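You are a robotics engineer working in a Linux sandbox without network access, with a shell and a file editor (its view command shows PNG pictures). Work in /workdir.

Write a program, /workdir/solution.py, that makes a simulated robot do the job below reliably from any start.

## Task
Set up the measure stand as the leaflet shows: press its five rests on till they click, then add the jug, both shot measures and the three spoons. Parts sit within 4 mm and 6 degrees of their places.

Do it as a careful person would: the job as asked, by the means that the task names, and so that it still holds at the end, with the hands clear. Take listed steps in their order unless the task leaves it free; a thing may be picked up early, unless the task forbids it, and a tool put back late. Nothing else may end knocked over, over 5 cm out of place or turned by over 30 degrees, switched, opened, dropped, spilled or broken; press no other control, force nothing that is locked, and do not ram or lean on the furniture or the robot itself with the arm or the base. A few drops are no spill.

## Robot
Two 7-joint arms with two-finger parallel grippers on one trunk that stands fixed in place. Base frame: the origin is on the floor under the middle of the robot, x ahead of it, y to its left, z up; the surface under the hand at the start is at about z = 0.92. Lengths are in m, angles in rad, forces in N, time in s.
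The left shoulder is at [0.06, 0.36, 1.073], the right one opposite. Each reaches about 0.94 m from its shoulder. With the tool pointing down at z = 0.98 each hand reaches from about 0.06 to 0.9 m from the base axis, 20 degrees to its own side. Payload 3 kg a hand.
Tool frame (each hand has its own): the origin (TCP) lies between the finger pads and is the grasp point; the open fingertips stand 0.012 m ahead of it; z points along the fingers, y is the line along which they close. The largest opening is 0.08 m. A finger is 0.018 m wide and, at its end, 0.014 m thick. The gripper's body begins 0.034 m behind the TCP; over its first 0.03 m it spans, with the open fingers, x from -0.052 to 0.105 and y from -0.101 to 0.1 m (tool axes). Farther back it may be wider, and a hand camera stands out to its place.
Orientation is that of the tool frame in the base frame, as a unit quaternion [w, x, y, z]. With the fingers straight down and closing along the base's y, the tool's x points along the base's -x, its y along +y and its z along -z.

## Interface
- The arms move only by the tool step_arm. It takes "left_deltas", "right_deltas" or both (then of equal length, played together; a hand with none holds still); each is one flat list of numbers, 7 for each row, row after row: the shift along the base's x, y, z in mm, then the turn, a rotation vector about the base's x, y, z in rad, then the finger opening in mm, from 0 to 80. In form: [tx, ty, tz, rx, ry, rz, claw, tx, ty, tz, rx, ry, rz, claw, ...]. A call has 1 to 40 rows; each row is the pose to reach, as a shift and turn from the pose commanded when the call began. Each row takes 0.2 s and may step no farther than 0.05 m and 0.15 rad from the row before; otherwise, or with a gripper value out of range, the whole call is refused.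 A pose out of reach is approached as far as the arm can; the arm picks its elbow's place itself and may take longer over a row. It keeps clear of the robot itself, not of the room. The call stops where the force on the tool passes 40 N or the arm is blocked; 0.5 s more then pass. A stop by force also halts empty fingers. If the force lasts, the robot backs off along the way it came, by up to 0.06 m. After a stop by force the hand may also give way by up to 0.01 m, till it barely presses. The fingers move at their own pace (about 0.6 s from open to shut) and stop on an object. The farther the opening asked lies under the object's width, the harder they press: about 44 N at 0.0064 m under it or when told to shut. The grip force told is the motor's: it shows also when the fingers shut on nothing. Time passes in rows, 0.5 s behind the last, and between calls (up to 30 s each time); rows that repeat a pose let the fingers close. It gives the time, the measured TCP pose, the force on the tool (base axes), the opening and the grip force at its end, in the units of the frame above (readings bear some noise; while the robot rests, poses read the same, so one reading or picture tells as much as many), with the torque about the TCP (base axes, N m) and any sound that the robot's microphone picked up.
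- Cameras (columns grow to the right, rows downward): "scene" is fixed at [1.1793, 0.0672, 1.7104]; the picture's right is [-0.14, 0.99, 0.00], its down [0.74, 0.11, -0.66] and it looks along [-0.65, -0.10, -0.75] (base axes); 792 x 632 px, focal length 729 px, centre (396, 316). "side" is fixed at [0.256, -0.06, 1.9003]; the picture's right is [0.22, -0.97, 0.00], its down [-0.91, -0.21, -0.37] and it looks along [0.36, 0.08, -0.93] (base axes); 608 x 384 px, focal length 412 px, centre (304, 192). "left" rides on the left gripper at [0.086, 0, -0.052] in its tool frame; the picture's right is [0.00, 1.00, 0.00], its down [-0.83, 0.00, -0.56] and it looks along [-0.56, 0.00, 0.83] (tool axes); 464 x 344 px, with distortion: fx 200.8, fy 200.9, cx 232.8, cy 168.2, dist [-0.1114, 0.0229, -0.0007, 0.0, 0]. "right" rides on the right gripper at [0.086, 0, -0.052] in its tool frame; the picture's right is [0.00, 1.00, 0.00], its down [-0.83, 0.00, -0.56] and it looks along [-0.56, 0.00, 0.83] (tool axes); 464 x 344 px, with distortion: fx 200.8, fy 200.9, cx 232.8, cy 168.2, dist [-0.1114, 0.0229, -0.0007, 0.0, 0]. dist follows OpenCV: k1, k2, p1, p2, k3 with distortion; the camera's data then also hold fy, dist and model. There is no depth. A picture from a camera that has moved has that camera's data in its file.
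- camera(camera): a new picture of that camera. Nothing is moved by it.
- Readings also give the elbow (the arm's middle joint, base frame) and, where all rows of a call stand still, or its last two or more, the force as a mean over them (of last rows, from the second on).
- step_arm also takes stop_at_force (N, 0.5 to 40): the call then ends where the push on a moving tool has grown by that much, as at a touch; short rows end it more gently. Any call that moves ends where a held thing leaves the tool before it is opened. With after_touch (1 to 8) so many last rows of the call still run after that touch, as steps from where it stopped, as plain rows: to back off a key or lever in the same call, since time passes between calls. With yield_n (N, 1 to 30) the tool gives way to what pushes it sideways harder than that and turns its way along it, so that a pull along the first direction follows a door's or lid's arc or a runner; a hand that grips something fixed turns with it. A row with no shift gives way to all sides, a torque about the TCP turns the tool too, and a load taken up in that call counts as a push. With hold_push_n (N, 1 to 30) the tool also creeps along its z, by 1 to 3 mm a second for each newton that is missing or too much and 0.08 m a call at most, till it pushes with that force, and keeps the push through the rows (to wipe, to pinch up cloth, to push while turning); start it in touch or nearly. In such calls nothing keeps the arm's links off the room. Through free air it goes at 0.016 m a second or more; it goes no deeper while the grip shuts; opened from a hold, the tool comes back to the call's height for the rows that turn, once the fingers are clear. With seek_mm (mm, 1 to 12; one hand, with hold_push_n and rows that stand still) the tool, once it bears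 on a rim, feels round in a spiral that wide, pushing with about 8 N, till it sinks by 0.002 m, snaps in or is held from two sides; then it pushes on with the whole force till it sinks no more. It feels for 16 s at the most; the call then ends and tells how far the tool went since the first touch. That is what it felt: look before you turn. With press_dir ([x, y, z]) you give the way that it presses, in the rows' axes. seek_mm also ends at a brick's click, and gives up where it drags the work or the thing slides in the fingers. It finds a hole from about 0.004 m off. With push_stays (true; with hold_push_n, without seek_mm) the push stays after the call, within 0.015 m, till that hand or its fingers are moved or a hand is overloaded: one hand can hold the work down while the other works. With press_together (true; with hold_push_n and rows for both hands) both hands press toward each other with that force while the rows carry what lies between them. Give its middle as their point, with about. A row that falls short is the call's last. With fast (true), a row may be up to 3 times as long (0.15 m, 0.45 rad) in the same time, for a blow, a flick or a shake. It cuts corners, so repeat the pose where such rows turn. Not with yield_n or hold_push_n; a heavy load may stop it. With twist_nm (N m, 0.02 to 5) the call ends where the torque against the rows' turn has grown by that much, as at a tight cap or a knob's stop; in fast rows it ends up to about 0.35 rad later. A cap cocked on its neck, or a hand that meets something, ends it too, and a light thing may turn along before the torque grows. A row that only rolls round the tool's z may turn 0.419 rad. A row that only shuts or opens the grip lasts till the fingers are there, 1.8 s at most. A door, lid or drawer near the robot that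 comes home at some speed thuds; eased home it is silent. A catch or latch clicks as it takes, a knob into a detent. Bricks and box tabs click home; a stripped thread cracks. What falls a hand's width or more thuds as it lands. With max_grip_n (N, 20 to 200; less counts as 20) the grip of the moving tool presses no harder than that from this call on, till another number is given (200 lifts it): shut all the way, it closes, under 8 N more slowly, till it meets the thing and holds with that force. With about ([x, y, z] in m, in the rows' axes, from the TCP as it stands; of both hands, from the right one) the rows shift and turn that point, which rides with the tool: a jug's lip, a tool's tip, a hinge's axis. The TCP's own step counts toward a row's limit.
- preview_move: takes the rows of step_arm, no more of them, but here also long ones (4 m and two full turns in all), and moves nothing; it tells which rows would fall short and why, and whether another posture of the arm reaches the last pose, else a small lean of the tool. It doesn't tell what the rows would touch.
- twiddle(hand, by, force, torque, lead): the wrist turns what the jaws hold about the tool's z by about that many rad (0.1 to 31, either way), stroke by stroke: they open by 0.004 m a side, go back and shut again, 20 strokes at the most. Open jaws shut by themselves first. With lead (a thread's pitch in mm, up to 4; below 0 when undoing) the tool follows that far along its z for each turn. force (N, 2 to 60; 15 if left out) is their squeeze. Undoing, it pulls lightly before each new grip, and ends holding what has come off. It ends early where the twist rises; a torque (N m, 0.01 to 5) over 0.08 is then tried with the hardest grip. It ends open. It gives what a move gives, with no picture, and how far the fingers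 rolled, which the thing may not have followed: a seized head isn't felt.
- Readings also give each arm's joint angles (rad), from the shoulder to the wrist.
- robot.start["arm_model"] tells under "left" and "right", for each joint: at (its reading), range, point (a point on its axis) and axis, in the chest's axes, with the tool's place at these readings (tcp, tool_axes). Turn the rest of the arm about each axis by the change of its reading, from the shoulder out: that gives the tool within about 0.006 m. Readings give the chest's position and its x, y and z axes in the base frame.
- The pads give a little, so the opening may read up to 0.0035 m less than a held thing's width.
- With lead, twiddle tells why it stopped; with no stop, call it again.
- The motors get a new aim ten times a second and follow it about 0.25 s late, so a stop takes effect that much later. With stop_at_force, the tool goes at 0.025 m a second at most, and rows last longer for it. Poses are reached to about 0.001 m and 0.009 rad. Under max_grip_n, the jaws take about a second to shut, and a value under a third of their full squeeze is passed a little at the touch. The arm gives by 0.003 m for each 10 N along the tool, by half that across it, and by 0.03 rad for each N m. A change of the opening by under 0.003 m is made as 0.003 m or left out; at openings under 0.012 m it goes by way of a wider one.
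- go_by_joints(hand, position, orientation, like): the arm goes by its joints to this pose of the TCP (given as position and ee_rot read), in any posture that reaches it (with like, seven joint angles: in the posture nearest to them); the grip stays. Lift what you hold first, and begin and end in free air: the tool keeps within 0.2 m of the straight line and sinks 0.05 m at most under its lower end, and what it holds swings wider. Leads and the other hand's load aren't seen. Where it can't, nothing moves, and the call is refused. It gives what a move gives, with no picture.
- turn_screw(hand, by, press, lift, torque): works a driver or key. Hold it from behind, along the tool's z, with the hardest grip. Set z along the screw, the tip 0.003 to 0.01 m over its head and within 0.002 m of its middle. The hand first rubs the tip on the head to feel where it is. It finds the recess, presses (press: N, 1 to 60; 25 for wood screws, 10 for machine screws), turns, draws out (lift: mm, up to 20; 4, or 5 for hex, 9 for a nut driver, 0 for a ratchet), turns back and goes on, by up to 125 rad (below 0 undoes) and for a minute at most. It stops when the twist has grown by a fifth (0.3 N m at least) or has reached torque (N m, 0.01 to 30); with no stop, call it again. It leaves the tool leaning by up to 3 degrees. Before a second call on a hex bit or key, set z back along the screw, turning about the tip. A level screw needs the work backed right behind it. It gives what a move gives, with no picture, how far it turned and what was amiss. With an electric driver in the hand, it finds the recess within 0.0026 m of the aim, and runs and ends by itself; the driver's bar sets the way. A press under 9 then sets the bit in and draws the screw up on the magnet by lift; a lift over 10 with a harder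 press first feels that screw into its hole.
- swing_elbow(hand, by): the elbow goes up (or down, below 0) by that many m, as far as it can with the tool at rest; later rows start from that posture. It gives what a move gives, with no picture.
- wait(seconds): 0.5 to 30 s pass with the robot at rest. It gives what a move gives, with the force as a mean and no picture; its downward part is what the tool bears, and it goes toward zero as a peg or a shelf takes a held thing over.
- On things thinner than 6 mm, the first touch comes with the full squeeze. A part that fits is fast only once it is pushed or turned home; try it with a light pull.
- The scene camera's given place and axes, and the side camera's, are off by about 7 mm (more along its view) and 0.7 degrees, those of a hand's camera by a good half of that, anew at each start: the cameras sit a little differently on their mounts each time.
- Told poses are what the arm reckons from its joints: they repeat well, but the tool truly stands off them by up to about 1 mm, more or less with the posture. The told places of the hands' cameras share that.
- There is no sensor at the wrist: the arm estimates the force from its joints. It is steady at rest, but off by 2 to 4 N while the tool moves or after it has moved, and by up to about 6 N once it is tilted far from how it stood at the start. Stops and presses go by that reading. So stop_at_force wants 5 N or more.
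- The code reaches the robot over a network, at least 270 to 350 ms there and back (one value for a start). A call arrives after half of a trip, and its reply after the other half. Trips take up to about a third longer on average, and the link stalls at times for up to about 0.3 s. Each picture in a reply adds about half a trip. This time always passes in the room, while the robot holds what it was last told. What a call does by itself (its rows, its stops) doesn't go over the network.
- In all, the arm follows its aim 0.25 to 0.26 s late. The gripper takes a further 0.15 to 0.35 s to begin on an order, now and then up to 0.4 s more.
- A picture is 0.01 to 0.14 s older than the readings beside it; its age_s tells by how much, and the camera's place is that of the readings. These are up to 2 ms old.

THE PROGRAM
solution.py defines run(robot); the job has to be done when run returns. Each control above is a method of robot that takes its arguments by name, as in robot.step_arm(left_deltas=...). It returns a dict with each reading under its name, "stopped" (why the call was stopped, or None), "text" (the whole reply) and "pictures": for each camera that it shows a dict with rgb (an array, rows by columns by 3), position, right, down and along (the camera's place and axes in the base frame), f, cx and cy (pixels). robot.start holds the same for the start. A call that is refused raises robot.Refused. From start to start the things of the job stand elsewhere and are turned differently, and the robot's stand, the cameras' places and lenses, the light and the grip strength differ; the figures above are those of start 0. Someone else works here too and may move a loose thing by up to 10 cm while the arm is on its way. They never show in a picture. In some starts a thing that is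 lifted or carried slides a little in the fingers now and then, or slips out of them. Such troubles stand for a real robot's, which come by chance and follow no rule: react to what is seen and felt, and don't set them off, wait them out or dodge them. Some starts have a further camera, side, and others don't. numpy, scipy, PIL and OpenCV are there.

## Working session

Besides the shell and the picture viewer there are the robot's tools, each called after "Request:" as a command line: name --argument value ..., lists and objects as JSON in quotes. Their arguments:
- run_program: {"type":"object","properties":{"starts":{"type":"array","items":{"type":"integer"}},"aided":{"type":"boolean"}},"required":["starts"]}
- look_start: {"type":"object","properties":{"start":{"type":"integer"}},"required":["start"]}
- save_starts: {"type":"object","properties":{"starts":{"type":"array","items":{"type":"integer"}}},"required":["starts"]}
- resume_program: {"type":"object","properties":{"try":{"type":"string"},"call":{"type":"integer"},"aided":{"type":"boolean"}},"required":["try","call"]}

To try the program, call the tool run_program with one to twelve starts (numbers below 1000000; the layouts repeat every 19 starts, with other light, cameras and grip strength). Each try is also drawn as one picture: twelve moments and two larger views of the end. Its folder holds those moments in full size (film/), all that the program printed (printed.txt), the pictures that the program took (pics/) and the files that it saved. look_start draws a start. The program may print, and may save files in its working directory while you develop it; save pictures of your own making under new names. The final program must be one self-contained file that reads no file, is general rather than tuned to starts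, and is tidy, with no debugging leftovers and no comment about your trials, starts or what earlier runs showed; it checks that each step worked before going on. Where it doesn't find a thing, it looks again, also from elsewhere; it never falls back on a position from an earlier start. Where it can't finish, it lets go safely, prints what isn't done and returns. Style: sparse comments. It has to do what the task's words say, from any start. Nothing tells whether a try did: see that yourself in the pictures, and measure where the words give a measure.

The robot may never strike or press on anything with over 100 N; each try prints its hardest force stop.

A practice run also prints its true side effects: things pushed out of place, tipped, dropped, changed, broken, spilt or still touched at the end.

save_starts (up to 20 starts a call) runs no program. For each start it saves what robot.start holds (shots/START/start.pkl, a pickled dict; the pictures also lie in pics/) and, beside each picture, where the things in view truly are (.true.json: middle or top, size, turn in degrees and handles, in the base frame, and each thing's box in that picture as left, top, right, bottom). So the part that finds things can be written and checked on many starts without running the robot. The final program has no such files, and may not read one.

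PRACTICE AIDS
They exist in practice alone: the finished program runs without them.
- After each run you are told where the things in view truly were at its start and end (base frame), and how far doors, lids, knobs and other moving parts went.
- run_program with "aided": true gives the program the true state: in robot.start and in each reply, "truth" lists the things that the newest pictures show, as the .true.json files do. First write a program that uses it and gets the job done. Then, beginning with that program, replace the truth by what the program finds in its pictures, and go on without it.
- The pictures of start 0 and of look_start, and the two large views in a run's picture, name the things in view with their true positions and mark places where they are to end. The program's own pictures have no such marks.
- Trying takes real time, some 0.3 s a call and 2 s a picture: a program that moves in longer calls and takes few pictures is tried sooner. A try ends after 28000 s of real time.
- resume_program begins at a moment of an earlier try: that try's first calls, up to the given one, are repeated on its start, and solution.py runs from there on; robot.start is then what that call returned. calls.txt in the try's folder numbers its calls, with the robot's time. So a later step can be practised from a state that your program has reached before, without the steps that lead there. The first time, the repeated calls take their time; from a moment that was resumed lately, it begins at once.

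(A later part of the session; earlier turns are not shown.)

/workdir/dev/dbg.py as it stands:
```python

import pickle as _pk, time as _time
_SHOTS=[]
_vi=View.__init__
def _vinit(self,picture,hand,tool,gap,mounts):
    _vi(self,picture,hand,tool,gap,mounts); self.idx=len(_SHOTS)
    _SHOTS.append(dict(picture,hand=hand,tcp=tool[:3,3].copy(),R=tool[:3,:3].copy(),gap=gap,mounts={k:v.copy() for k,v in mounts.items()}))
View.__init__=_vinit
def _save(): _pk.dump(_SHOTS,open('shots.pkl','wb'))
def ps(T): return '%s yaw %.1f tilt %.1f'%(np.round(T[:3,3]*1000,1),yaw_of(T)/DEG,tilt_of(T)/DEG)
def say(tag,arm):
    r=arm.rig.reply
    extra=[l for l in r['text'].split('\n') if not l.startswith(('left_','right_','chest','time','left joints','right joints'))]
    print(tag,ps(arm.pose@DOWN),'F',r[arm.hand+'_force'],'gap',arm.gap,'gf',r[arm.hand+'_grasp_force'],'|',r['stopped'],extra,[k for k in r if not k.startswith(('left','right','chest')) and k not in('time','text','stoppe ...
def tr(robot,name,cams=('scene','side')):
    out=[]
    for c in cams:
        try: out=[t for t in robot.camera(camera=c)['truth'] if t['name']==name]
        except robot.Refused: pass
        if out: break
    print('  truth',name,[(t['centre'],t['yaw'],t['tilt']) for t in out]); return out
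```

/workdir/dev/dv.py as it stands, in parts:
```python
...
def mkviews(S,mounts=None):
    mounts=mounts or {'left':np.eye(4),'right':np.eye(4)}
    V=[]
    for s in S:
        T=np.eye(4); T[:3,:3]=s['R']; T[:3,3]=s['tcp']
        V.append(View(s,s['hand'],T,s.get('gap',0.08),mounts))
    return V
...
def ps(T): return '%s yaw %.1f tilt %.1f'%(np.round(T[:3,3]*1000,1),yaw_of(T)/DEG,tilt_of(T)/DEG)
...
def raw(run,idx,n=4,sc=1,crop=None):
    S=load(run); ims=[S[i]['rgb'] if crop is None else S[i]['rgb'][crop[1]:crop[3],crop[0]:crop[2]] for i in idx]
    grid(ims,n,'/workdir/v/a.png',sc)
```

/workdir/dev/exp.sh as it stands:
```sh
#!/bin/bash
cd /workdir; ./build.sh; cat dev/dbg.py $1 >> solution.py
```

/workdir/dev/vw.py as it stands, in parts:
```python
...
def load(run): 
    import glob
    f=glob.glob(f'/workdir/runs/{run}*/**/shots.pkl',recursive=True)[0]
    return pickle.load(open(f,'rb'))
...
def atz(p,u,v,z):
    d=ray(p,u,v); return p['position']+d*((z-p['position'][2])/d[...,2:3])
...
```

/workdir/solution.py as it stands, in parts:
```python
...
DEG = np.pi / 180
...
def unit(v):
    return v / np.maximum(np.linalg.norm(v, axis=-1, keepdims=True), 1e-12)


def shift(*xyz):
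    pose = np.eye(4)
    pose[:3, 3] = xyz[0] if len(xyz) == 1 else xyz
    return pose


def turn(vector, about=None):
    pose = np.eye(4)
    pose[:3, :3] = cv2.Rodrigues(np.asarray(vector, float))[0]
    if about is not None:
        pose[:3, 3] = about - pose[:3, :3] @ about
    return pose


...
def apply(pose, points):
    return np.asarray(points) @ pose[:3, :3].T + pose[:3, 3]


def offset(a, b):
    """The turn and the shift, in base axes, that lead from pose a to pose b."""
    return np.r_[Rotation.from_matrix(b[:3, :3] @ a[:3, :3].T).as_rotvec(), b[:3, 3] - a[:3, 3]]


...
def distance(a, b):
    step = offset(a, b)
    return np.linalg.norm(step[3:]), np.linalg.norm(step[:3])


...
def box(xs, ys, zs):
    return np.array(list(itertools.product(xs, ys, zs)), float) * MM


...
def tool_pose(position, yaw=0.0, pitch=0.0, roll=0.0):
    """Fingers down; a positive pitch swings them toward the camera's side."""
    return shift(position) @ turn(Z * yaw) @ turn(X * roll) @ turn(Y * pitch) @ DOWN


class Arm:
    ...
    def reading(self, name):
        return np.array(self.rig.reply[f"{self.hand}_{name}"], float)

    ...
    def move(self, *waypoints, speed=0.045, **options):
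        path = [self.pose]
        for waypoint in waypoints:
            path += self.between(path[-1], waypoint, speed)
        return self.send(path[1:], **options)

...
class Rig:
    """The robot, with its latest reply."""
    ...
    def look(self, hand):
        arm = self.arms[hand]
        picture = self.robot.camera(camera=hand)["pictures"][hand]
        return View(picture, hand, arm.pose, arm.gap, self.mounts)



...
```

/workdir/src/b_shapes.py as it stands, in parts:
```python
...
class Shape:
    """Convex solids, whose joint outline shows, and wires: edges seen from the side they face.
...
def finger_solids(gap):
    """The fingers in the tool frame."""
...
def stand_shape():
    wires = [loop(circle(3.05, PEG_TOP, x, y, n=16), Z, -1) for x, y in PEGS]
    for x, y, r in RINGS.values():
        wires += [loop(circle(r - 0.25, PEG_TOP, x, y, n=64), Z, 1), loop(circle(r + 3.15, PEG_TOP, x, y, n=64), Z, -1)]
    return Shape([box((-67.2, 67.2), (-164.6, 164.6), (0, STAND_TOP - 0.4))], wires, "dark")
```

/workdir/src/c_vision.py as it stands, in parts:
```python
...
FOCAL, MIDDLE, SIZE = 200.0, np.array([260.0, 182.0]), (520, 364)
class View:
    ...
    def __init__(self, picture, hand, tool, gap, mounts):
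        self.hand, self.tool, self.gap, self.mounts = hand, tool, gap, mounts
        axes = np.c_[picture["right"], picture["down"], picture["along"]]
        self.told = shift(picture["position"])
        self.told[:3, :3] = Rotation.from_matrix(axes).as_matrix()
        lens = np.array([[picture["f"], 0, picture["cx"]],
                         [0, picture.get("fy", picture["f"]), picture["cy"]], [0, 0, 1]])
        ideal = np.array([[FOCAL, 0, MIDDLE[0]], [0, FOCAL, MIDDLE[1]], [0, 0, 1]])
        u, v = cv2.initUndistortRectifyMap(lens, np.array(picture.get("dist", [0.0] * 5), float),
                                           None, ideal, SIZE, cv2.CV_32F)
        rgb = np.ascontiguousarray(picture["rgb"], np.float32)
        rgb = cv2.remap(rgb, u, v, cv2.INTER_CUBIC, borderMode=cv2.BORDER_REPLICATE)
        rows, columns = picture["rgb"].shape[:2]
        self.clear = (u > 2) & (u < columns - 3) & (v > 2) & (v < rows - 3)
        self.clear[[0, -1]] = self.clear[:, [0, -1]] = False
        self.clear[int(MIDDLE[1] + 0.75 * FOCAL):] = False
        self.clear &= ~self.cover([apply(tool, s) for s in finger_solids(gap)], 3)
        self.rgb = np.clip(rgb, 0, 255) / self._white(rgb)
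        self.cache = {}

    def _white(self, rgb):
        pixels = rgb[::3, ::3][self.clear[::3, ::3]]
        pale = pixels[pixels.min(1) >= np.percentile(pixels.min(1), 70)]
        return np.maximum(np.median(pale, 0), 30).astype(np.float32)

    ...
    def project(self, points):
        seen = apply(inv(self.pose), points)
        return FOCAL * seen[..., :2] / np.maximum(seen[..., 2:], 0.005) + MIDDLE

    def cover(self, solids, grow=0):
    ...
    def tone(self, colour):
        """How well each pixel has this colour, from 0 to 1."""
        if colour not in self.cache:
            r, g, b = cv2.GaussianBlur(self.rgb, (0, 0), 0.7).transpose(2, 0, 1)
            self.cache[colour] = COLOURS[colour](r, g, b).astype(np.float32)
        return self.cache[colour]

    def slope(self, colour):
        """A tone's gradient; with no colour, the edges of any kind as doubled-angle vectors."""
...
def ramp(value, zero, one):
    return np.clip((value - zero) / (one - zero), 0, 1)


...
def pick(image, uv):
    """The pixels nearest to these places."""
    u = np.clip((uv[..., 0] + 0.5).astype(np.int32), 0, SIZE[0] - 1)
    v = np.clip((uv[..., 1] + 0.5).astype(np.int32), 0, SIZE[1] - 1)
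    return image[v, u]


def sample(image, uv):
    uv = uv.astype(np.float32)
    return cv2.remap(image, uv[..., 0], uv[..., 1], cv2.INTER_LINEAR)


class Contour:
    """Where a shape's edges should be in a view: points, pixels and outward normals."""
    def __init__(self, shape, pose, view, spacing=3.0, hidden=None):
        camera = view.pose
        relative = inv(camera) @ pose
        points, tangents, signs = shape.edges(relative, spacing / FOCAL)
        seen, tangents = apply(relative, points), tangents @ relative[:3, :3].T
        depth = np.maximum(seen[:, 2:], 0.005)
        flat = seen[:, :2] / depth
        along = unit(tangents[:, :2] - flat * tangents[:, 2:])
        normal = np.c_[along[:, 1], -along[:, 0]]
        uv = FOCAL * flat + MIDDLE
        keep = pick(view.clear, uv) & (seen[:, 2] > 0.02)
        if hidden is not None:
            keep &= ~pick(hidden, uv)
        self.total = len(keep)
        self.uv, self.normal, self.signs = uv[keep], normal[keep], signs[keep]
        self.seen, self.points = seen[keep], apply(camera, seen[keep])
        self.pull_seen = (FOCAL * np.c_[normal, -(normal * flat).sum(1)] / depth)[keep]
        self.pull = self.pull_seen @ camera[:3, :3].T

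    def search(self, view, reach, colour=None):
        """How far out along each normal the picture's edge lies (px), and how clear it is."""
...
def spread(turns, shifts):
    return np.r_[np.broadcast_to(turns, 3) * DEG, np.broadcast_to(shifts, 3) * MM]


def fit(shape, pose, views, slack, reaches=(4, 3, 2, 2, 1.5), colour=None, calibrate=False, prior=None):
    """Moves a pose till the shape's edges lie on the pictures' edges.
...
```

View /workdir/v/a.png

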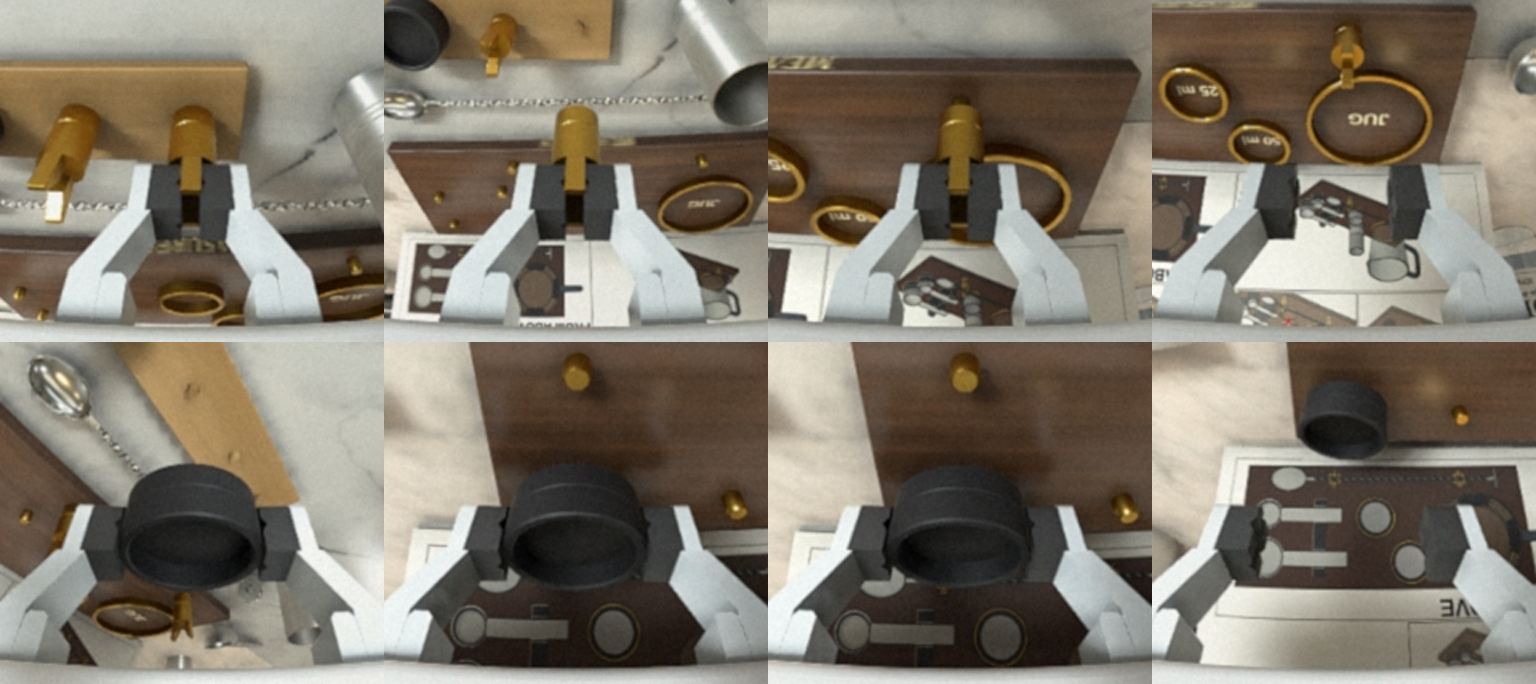

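```bash
cd /workdir
cat > src/d_find.py <<'E'
# ---------------------------------------------------------------- searching

TABLE = 0.92
AREA = np.array([[0.15, -0.75], [1.05, 0.85]])


def grid_points(step, height):
    xs, ys = (np.arange(low, high, step) for low, high in AREA.T)
    return np.dstack([*np.meshgrid(xs, ys, indexing="ij"), np.full((len(xs), len(ys)), height)])


def from_above(view, image, points):
    """A view's image laid out on a plane, and how much it counts there."""
    uv = view.project(points)
    down = unit(view.pose[:3, 3] - points)[..., 2]
    ahead = (points - view.pose[:3, 3]) @ view.pose[:3, 2] > 0.03
    return sample(image, uv), (pick(view.clear, uv) * ahead * ramp(down, 0.5, 0.75)).astype(np.float32)


def peaks(score, points, window, least, count):
    top = (score >= cv2.dilate(score, np.ones((window, window), np.uint8))) & (score > least)
    found = []
    for point in points[top][np.argsort(-score[top])]:
        if all(np.linalg.norm(point - other) > 0.012 for other in found):
            found.append(point)
        if len(found) == count:
            break
    return found


def colour_map(views, colour, points):
    layers = [from_above(v, v.tone(colour), points) for v in views]
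    return sum(tone * weight for tone, weight in layers) / (sum(weight for _, weight in layers) + 0.2)


def sweep(shape, poses, views, radius, step):
    """Slides each pose over the table; gives (score, pose) at its best place, best first."""
    ticks = np.arange(-radius, radius + 1e-9, step)
    slides = np.array([(x, y, 0) for x in ticks for y in ticks if np.hypot(x, y) <= radius * 1.1])
    ranked = []
    for pose in poses:
        total, count = np.zeros(len(slides)), 0
        for view in views:
            contour = Contour(shape, pose, view, 4.0)
            if shape.colour:
                contour.keep(contour.signs != 0)
            if len(contour.uv) < 4:
                continue
            seen = (contour.seen[None] + (slides @ view.pose[:3, :3])[:, None]).astype(np.float32)
            uv = FOCAL * seen[..., :2] / np.maximum(seen[..., 2:], 0.005) + MIDDLE.astype(np.float32)
            field, (nx, ny) = pick(view.slope(shape.colour), uv), contour.normal.T
            if shape.colour:
                value = np.clip(-(field[..., 0] * nx + field[..., 1] * ny) * contour.signs, -1, 0.8)
            else:
                value = field[..., 0] * (nx * nx - ny * ny) + field[..., 1] * 2 * nx * ny
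            total += value.sum(1)
            count += len(nx)
        best = np.argmax(total)
        ranked.append((total[best] / (count + 10), shift(slides[best]) @ pose))
    return sorted(ranked, key=lambda item: -item[0])


def agreement(shape, pose, views, hidden=None):
    """The share of a shape's edges that the pictures show, less where its colour is missing."""
    found = count = 0
    for view in views:
        contour = Contour(shape, pose, view, hidden=hidden and hidden(view))
        if shape.colour:
            contour.keep(contour.signs != 0)
        if len(contour.uv) < 4:
            continue
        gap, strength = contour.search(view, 1.5)
        value = ramp(strength, 0.25, 0.55) * np.exp(-(gap / 1.2) ** 2)
        if shape.colour in ("black", "brass"):
            inside = view.cover([apply(pose, s) for s in shape.solids]) & view.clear
            beside = pick(view.tone(shape.colour), contour.uv + 2.5 * contour.normal)
            value *= (1 - 0.6 * beside) * ramp(view.tone(shape.colour)[inside].sum() / (inside.sum() + 1), 0.1, 0.6)
        found, count = found + value.sum(), count + len(value)
    return found / (count + 10)


def find_slab(shape, colour, views):
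    """A long board lying on the table, roughly crosswise."""
    points = grid_points(0.005, TABLE + 0.01)
    size = np.ptp(shape.solids[0], axis=0)
    score = cv2.blur(colour_map(views, colour, points), (int(size[1] / 0.005), int(size[0] / 0.005)))
    outline, best = Shape(shape.solids, colour=colour), (0, None)
    for seed in peaks(score, points, 15, 0.25, 3):
        poses = [shift(*seed[:2], TABLE) @ turn(Z * yaw * DEG) for yaw in range(-40, 41, 2)]
        best = max(best, sweep(outline, poses, views, 0.04, 0.004)[0], key=lambda item: item[0])
    if best[0] < 0.2:
        return None
    return fit(outline, best[1], views, spread((0.05, 0.05, 3), (8, 8, 0.5)), (8, 6, 4, 3), colour)


E
python3 - <<'E'
p='/workdir/src/c_vision.py'; s=open(p).read()
s=s.replace('''        self.total = len(keep)
        self.uv, self.normal, self.signs = uv[keep], normal[keep], signs[keep]
        self.seen, self.points = seen[keep], apply(camera, seen[keep])
        self.pull_seen = (FOCAL * np.c_[normal, -(normal * flat).sum(1)] / depth)[keep]
        self.pull = self.pull_seen @ camera[:3, :3].T
''','''        self.uv, self.normal, self.signs, self.seen, self.points = uv, normal, signs, seen, apply(camera, seen)
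        self.pull_seen = FOCAL * np.c_[normal, -(normal * flat).sum(1)] / depth
        self.pull = self.pull_seen @ camera[:3, :3].T
        self.keep(keep)

    def keep(self, which):
        for name, values in list(vars(self).items()):
            setattr(self, name, values[which])
''')
s=s.replace('''        self.clear = (u > 2) & (u < columns - 3) & (v > 2) & (v < rows - 3)
        self.clear[[0, -1]] = self.clear[:, [0, -1]] = False
        self.clear[int(MIDDLE[1] + 0.75 * FOCAL):] = False
        self.clear &= ~self.cover([apply(tool, s) for s in finger_solids(gap)], 3)
        self.rgb = np.clip(rgb, 0, 255) / self._white(rgb)
        self.cache = {}
''','''        self.framed = (u > 2) & (u < columns - 3) & (v > 2) & (v < rows - 3)
        self.framed[[0, -1]] = self.framed[:, [0, -1]] = False
        self.framed[int(MIDDLE[1] + 0.72 * FOCAL):] = False
        self.mask_fingers()
        self.rgb = np.clip(rgb, 0, 255) / self._white(rgb)

    def mask_fingers(self):
        self.clear = self.framed & ~self.cover([apply(self.tool, s) for s in finger_solids(self.gap)], 3)
        self.cache = {}
''')
s=s.replace('''    "blue":''','''    "beech": lambda r, g, b: ramp((r + 0.02) / (b + 0.02), 1.3, 1.5) * ramp(g, 0.35, 0.5),
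    "blue":''')
open(p,'w').write(s)
p='/workdir/src/b_shapes.py'; s=open(p).read()
s+='''STAND = stand_shape()
BOARD = Shape([box((-25, 25), (-155, 155), (0, 8))])


'''
open(p,'w').write(s)
E
cat > /tmp/e2.py <<'E'
def calibrate(rig,hand):
    a=rig.arms[hand]; s=a.side
    a.move(tool_pose([0.55,0.08*s,1.18],0,0.1)); V=[rig.look(hand)]
    S=find_slab(STAND,'walnut',V); print('stand',ps(S))
    c=apply(S,[-0.07,0.03*s,0.15])
    for d,yaw,pitch,roll in (((0,0,0),-1.3,0,0),((0,0,0),0,0,0),((0,0,0),1.3,0,0),((0.04,0.07*s,-0.04),0,-0.35,0),((0.04,-0.05*s,-0.03),0,0,0.3*-s)):
        a.move(tool_pose(c+d,yaw,pitch,roll)); V.append(rig.look(hand))
    sl=spread((0.05,0.05,3),(10,10,0.7)); pr=S.copy(); pr[2,3]=TABLE
    S=fit(Shape(STAND.solids),S,V,sl,(14,10,8,6,4,3),'dark',True,pr)
    S=fit(STAND,S,V,sl,(4,3,2,2,1.5,1.5),'dark',True,pr)
    print(hand,ps(S),np.round(offset(np.eye(4),rig.mounts[hand])*1000,1),[round(agreement(STAND,S,[v]),2) for v in V])
    return S
def run(robot):
    rig=Rig(robot); a=rig.arms['right']; l=rig.arms['left']
    t0=_time.time()
    a.move(tool_pose([0.35,-0.55,1.22])); S=calibrate(rig,'left'); l.move(tool_pose([0.35,0.55,1.22])); S=calibrate(rig,'right')
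    print(_time.time()-t0)
    site=np.array([S[0,3]-0.31,-0.2,TABLE])
    a.opening=0.03
    def probe(yaw,pitch,roll,h0,side=0):
        g=tool_pose(site+[0,side,h0],yaw,pitch,roll)
        up=a.pose.copy(); up[2,3]=TABLE+0.12
        g2=g.copy(); g2[2,3]=TABLE+0.12
        a.move(up,g2); a.move(g); e=distance(a.pose,g)
        a.move(shift(0,0,-0.045)@g,speed=0.004,stop_at_force=6)
        print('probe',yaw,pitch/DEG,roll/DEG,'h',round((a.pose[2,3]-TABLE)*1000,1),np.round(e,3),bool(rig.reply['stopped']),a.reading('force'),a.reading('joint angles'))
    probe(0,0,0,0.03)
    for p,h in ((-20,0.03),(-27,0.035),(-35,0.05)): probe(1.57,p*DEG,0,h)
    for p,h in ((40,0.03),(50,0.035),(60,0.045),(70,0.06)): probe(1.57,p*DEG,0,h)
    for p,h in ((25,0.035),(35,0.05),(-35,0.05)): probe(0,0,p*DEG,h)
    a.move(tool_pose([0.45,-0.08,1.05]))
    cam=tool_pose([0.53,0.07,1.0],0,0.3,-1.2)
    l.move(tool_pose([0.53,0.2,1.1]),tool_pose([0.42,0.13,1.06],-np.pi/2,-0.95)); rig.look('left')
    a.move(tool_pose([0.45,-0.12,1.05],np.pi/2)); rig.look('left')
    _save()
E
dev/exp.sh /tmp/e2.py; python3 - <<'E'
import sys,pickle; sys.path.insert(0,'/workdir/dev')
from dv import *
V=mkviews(load('004'))
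for k in (0,1,9,21): print(ps(find_slab(STAND,'walnut',[V[k]])))
s=pickle.load(open('/workdir/shots/0/start.pkl','rb'))
import vw
print(vw.atz(s['pictures']['scene'],0,175,0.92),vw.atz(s['pictures']['scene'],791,245,0.92))
E
```

```text
[6.366e+02 1.000e-01 9.196e+02] yaw 0.1 tilt 0.0
[6.361e+02 2.000e-01 9.195e+02] yaw 0.2 tilt 0.0
[637.1   0.  916.8] yaw -0.6 tilt 0.0
[646.1   1.3 918.7] yaw 2.1 tilt 0.0
[ 0.27025074 -0.76060713  0.92      ] [0.25596134 0.56201948 0.92      ]
```

Request:
run_program --starts '[4]' --aided true

```text
start 4: the program ran to its end; ended at 132 s after 64 calls; force stops 1, the hardest at 40 N; side effects: none; picture: runs/006_start4/film.png
truly, at the start (base frame, m): walnut measure stand middle [0.736, -0.048, 0.931], turned -90.0 degrees; measuring jug middle [0.683, 0.385, 0.974], turned -139.0 degrees; double shot measure middle [0.576, 0.057, 0.958], turned -83.0 degrees; single shot measure middle [0.796, 0.209, 0.933], turned 126.0 degrees; measuring tablespoon middle [0.662, 0.218, 0.925], turned -90.0 degrees; measuring teaspoon middle [0.56, 0.147, 0.923], turned -117.0 degrees; bar spoon middle [0.636, -0.059, 0.932], turned -89.0 degrees; brass fork rest middle [0.566, -0.059, 0.936], turned 163.0 degrees; brass fork rest middle [0.524, -0.245, 0.928], turned 179.0 degrees; large spoon cup middle [0.549, -0.114, 0.937], turned 144.0 degrees; small spoon cup middle [0.562, -0.2, 0.939], turned -90.0 degrees; notched handle rest middle [0.567, -0.292, 0.935], turned -72.0 degrees; narrow parts board middle [0.562, -0.175, 0.926], turned -90.0 degrees; ice tongs middle [0.608, -0.465, 0.931], turned -87.0 degrees; cocktail strainer middle [0.744, -0.338, 0.927], turned -82.0 degrees; shaker lid middle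 [0.935, -0.365, 1.07], turned -90.0 degrees
truly, at the end (base frame, m): walnut measure stand middle [0.736, -0.048, 0.931], turned -90.0 degrees; measuring jug middle [0.683, 0.385, 0.974], turned -139.0 degrees; double shot measure middle [0.576, 0.057, 0.958], turned -83.0 degrees; single shot measure middle [0.796, 0.209, 0.933], turned 126.0 degrees; measuring tablespoon middle [0.662, 0.218, 0.925], turned -90.0 degrees; measuring teaspoon middle [0.56, 0.147, 0.923], turned -117.0 degrees; bar spoon middle [0.636, -0.059, 0.932], turned -89.0 degrees; brass fork rest middle [0.566, -0.059, 0.936], turned 163.0 degrees; brass fork rest middle [0.524, -0.245, 0.928], turned 179.0 degrees; large spoon cup middle [0.549, -0.114, 0.937], turned 144.0 degrees; small spoon cup middle [0.562, -0.2, 0.939], turned -90.0 degrees; notched handle rest middle [0.567, -0.292, 0.935], turned -72.0 degrees; narrow parts board middle [0.562, -0.175, 0.926], turned -90.0 degrees; ice tongs middle [0.608, -0.465, 0.931], turned -87.0 degrees; cocktail strainer middle [0.744, -0.338, 0.927], turned -82.0 degrees
stand [742.1 -55.7 919.7] yaw 0.1 tilt 0.0
left [735.9 -49.1 919.7] yaw -0.0 tilt 0.0 [ 5.5  9.6  0.   1.6  0.2 -0.5] [np.float64(0.7), np.float64(0.77), np.float64(0.73), np.float64(0.77), np.float64(0.65), np.float64(0.72)]
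stand [736.9 -38.7 919.8] yaw -0.2 tilt 0.0
right [735.6 -47.4 919.4] yaw 0.2 tilt 0.0 [-4.  -3.5 -1.7 -4.2 -0.1 -4.7] [np.float64(0.81), np.float64(0.8), np.float64(0.79), np.float64(0.82), np.float64(0.72), np.float64(0.78)]
38.46471858024597
probe 0 0.0 0.0 h 12.8 [0.001 0.006] True [ 1.3 -1.1  1.6] [-0.021 -0.223  0.456  2.704  0.164  0.649  0.295]
probe 1.57 -20.0 0.0 h 14.9 [0.001 0.009] True [ 1.6 -2.3  3.7] [ 0.553 -0.241 -0.208  2.766  0.55   0.552 -1.679]
probe 1.57 -27.0 0.0 h 15.3 [0.001 0.009] True [2.4 0.2 2.3] [ 0.628 -0.241 -0.316  2.763  0.733  0.579 -1.876]
probe 1.57 -35.0 0.0 h 15.4 [0.001 0.005] True [1.8 0.7 1.1] [ 0.693 -0.239 -0.424  2.758  0.906  0.63  -2.061]
probe 1.57 40.0 0.0 h 16.0 [0.    0.011] True [ 1.5 -1.3  0.4] [ 0.309  0.023  0.332  2.435 -0.586  1.216 -0.571]
probe 1.57 50.0 0.0 h 15.5 [0.001 0.012] True [ 0.6 -2.5  1.3] [ 0.326  0.122  0.372  2.356 -0.672  1.393 -0.483]
probe 1.57 59.99999999999999 0.0 h 23.0 [0.001 0.004] True [ 1.1 -3.3  1. ] [ 0.356  0.209  0.396  2.281 -0.742  1.58  -0.426]
probe 1.57 70.0 0.0 h 34.0 [0.001 0.005] True [ 1.  -2.9 -0.5] [ 0.394  0.3    0.403  2.204 -0.794  1.772 -0.384]
probe 0 0.0 25.0 h 23.8 [0.002 0.006] True [ 1.1 -0.8  3.1] [ 0.169 -0.257  0.161  2.749  0.791  0.656 -0.318]
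probe 0 0.0 35.0 h 27.4 [0.001 0.003] True [2.3 0.5 1.9] [ 0.22  -0.244  0.04   2.742  0.988  0.74  -0.525]
probe 0 0.0 -35.0 h 27.2 [0.    0.006] True [ 0.9 -2.2  1.2] [-0.148 -0.066  0.757  2.475 -0.494  1.134  0.899]
```

```bash
cd /workdir; cat runs/006*/printed.txt | head -8; python3 -c "
import sys; sys.path.insert(0,'dev')
from dv import *
raw('006',[12,13],2,1.7)"
```

```text
stand [742.1 -55.7 919.7] yaw 0.1 tilt 0.0
left [735.9 -49.1 919.7] yaw -0.0 tilt 0.0 [ 5.5  9.6  0.   1.6  0.2 -0.5] [np.float64(0.7), np.float64(0.77), np.float64(0.73), np.float64(0.77), np.float64(0.65), np.float64(0.72)]
stand [736.9 -38.7 919.8] yaw -0.2 tilt 0.0
right [735.6 -47.4 919.4] yaw 0.2 tilt 0.0 [-4.  -3.5 -1.7 -4.2 -0.1 -4.7] [np.float64(0.81), np.float64(0.8), np.float64(0.79), np.float64(0.82), np.float64(0.72), np.float64(0.78)]
38.46471858024597
probe 0 0.0 0.0 h 12.8 [0.001 0.006] True [ 1.3 -1.1  1.6] [-0.021 -0.223  0.456  2.704  0.164  0.649  0.295]
probe 1.57 -20.0 0.0 h 14.9 [0.001 0.009] True [ 1.6 -2.3  3.7] [ 0.553 -0.241 -0.208  2.766  0.55   0.552 -1.679]
probe 1.57 -27.0 0.0 h 15.3 [0.001 0.009] True [2.4 0.2 2.3] [ 0.628 -0.241 -0.316  2.763  0.733  0.579 -1.876]
```

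View /workdir/v/a.png

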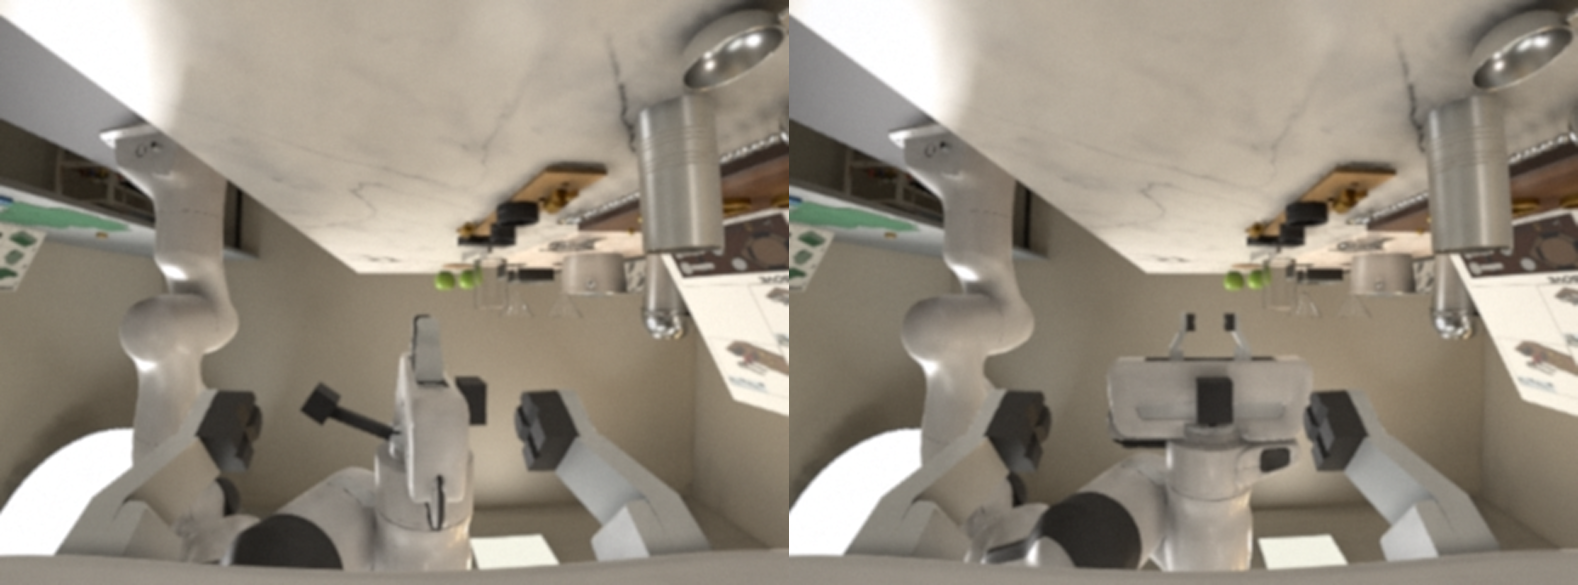

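```bash
cd /workdir && ls && wc -l src/*.py && cat build.sh && cat src/a_geom.py src/b_shapes.py
```

```text
build.sh
dev
pics
runs
shots
solution.py
src
start0
truth.py
v
   91 src/a_geom.py
  116 src/b_shapes.py
  180 src/c_vision.py
   95 src/d_find.py
  114 src/e_arm.py
  596 total
#!/bin/bash
cd /workdir; cat src/[a-z]_*.py > solution.py; cp solution.py dev/sol.py
"""Sets up the measure stand as its leaflet shows.

Parts are found by fitting their shapes to the hand cameras' pictures. Poses are 4x4 matrices in
the base frame; a part's origin is the middle of its underside, with z up.
"""
import itertools

import cv2
import numpy as np
from scipy.spatial.transform import Rotation

MM = 0.001
DEG = np.pi / 180
X, Y, Z = np.eye(3)
HANDS = ("right", "left")


class Trouble(Exception):
    """A step did not work; the scene has to be looked at again."""


# ---------------------------------------------------------------- geometry

def unit(v):
    return v / np.maximum(np.linalg.norm(v, axis=-1, keepdims=True), 1e-12)


def shift(*xyz):
    pose = np.eye(4)
    pose[:3, 3] = xyz[0] if len(xyz) == 1 else xyz
    return pose


def turn(vector, about=None):
    pose = np.eye(4)
    pose[:3, :3] = cv2.Rodrigues(np.asarray(vector, float))[0]
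    if about is not None:
        pose[:3, 3] = about - pose[:3, :3] @ about
    return pose


def inv(pose):
    out = np.eye(4)
    out[:3, :3] = pose[:3, :3].T
    out[:3, 3] = -out[:3, :3] @ pose[:3, 3]
    return out


def apply(pose, points):
    return np.asarray(points) @ pose[:3, :3].T + pose[:3, 3]


def offset(a, b):
    """The turn and the shift, in base axes, that lead from pose a to pose b."""
    return np.r_[Rotation.from_matrix(b[:3, :3] @ a[:3, :3].T).as_rotvec(), b[:3, 3] - a[:3, 3]]


def nudge(pose, step):
    return shift(step[3:]) @ turn(step[:3], pose[:3, 3]) @ pose


def distance(a, b):
    step = offset(a, b)
    return np.linalg.norm(step[3:]), np.linalg.norm(step[:3])


def wrap(angle, period=2 * np.pi):
    return (angle + period / 2) % period - period / 2


def yaw_of(pose):
    return np.arctan2(pose[1, 0] - pose[0, 1], pose[0, 0] + pose[1, 1])


def tilt_of(pose):
    return np.arccos(np.clip(pose[2, 2], -1, 1))


def box(xs, ys, zs):
    return np.array(list(itertools.product(xs, ys, zs)), float) * MM


def circle(r, z, x=0, y=0, ry=None, n=36):
    a = np.arange(n) * 2 * np.pi / n
    return np.c_[x + r * np.cos(a), y + (ry or r) * np.sin(a), np.full(n, z)] * MM


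def lathe(profile, x=0, y=0, n=36):
    return np.vstack([circle(r, z, x, y, n=n) for r, z in profile])


# ---------------------------------------------------------------- shapes (sizes in mm)

class Shape:
    """Convex solids, whose joint outline shows, and wires: edges seen from the side they face.

    An edge's sign is 1 where the shape's colour lies inside it, -1 where outside, 0 if unknown.
    """

    def __init__(self, solids, wires=(), colour=None):
        self.solids, self.wires, self.colour = solids, wires, colour

    def edges(self, relative, spacing):
        """Points, tangents and signs along the edges that a camera sees."""
        def flatten(points):
            seen = apply(relative, points)
            return seen[:, :2] / np.maximum(seen[:, 2:], 0.005)

        def walk(path):
            length = np.r_[0, np.cumsum(np.linalg.norm(np.diff(np.clip(flatten(path), -3, 3), axis=0), axis=1))]
            at = np.arange(min(spacing, length[-1]) / 2, length[-1], spacing)
            i = np.clip(np.searchsorted(length, at) - 1, 0, len(path) - 2)
            share = (at - length[i]) / np.maximum(length[i + 1] - length[i], 1e-9)
            return path[i] + share[:, None] * (path[i + 1] - path[i]), path[i + 1] - path[i]

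        hulls, found = [], []
        for solid in self.solids:
            flat = flatten(solid)
            ring = cv2.convexHull(flat.astype(np.float32), returnPoints=False)[:, 0]
            ring = np.r_[ring, ring[0]]
            outward = unit(np.diff(flat[ring], axis=0))[:, ::-1] * [1, -1]
            hulls.append((outward, (outward * flat[ring[:-1]]).sum(1)))
            found.append(walk(solid[ring]))
        owner = np.concatenate([np.full(len(p), i) for i, (p, _) in enumerate(found)])
        points, tangents = (np.vstack(a) for a in zip(*found))
        if len(hulls) > 1:
            normals = unit(flatten(points + 1e-3 * tangents) - flatten(points))[:, ::-1] * [1, -1]
            beside = flatten(points) + normals * 0.8 / FOCAL
            free = np.ones(len(points), bool)
            for i, (outward, limit) in enumerate(hulls):
                free &= (owner == i) | ((beside @ outward.T - limit).max(1) > 0)
            points, tangents = points[free], tangents[free]
        signs = np.ones(len(points))
        eye = inv(relative)[:3, 3]
        for wire, facing, sign in self.wires:
            if unit(eye - wire.mean(0)) @ facing > 0.15:
                more = walk(wire)
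                points, tangents = np.vstack([points, more[0]]), np.vstack([tangents, more[1]])
                signs = np.r_[signs, np.full(len(more[0]), sign)]
        return points, tangents, signs


def loop(points, facing=Z, sign=0):
    return np.vstack([points[::-1], points[-1:]]), facing, sign


def finger_solids(gap):
    """The fingers in the tool frame."""
    half = gap / MM / 2
    finger = [np.vstack([box((-9, 9), (half, half + 14), (12,)), box((-9, 9), (half, half + 15), (-6,))]),
              np.vstack([box((-9, 9), (half + 7, half + 15), (-4,)), box((-10.5, 10.5), (half + 8, half + 26.5), (-28,))]),
              box((-10.5, 10.5), (half, half + 26.5), (-24, -40))]
    return finger + [solid * [1, -1, 1] for solid in finger]


def fork_shape():
    corners = ((3, 24.3), (8.3, 24.3), (10.3, 37.9), (8.3, 37.9), (3, 30.8))
    prong = np.array([(x, y, z) for x, z in corners for y in (-2.9, 2.9)]) * MM
    return Shape([lathe([(8.45, 0), (8.45, 24.3)], n=24), prong, prong * [-1, 1, 1]], colour="brass")


def handle_rest_shape():
    blocks = (((-41.8, 41.8), 27.3), ((-14, 14), 33.9), ((33.2, 41.8), 33.9), ((-41.8, -33.2), 33.9))
    return Shape([box(xs, (-7, 7), (0, top)) for xs, top in blocks], colour="black")


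def cup_shape(radius, height):
    return Shape([lathe([(radius, 0), (radius, height)])], [loop(circle(radius - 3.1, height))], "black")


def measure_shape(height):
    return Shape([lathe([(18.35, 0), (18.35, height)])], [loop(circle(17.9, height))])


def spoon_shape(radius, depth, length):
    bowl = lathe([(radius * np.sin(a), depth * (1 - np.cos(a))) for a in np.linspace(0.2, np.pi / 2, 6)], n=28)
    return Shape([bowl, box((-7.3, 7.3), (radius - 1, length), (depth - 1.4, depth))],
                 [loop(circle(radius - 1, depth))])


def bar_spoon_shape():
    """Its origin is the middle of the shaft."""
    def rod(radius, start, end, n):
        return lathe([(radius, start), (radius, end)], n=n)[:, [0, 2, 1]]

    bowl = np.vstack([circle(14 * np.sin(a), 1 - 8.5 * np.cos(a), 0, -116, 21 * np.sin(a), 28)
                      for a in np.linspace(0.2, np.pi / 2, 4)])
    return Shape([bowl, rod(1.8, -96, 136, 8), rod(12.8, 134.8, 136.8, 24)],
                 [loop(circle(13.3, 1, 0, -116, 20.3))])


STAND_TOP, PEG_TOP = 14, 21.7
RINGS = {"jug": (16, 105, 40), "double measure": (40, 25, 20), "single measure": (-8, -12, 20)}
PEGS = ((-52, 90), (-52, -60), (46, -75), (-18, -75), (37.3, -135), (-9.8, -135))


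def stand_shape():
    wires = [loop(circle(3.05, PEG_TOP, x, y, n=16), Z, -1) for x, y in PEGS]
    for x, y, r in RINGS.values():
        wires += [loop(circle(r - 0.25, PEG_TOP, x, y, n=64), Z, 1), loop(circle(r + 3.15, PEG_TOP, x, y, n=64), Z, -1)]
    return Shape([box((-67.2, 67.2), (-164.6, 164.6), (0, STAND_TOP - 0.4))], wires, "dark")


STAND = stand_shape()
BOARD = Shape([box((-25, 25), (-155, 155), (0, 8))])
```

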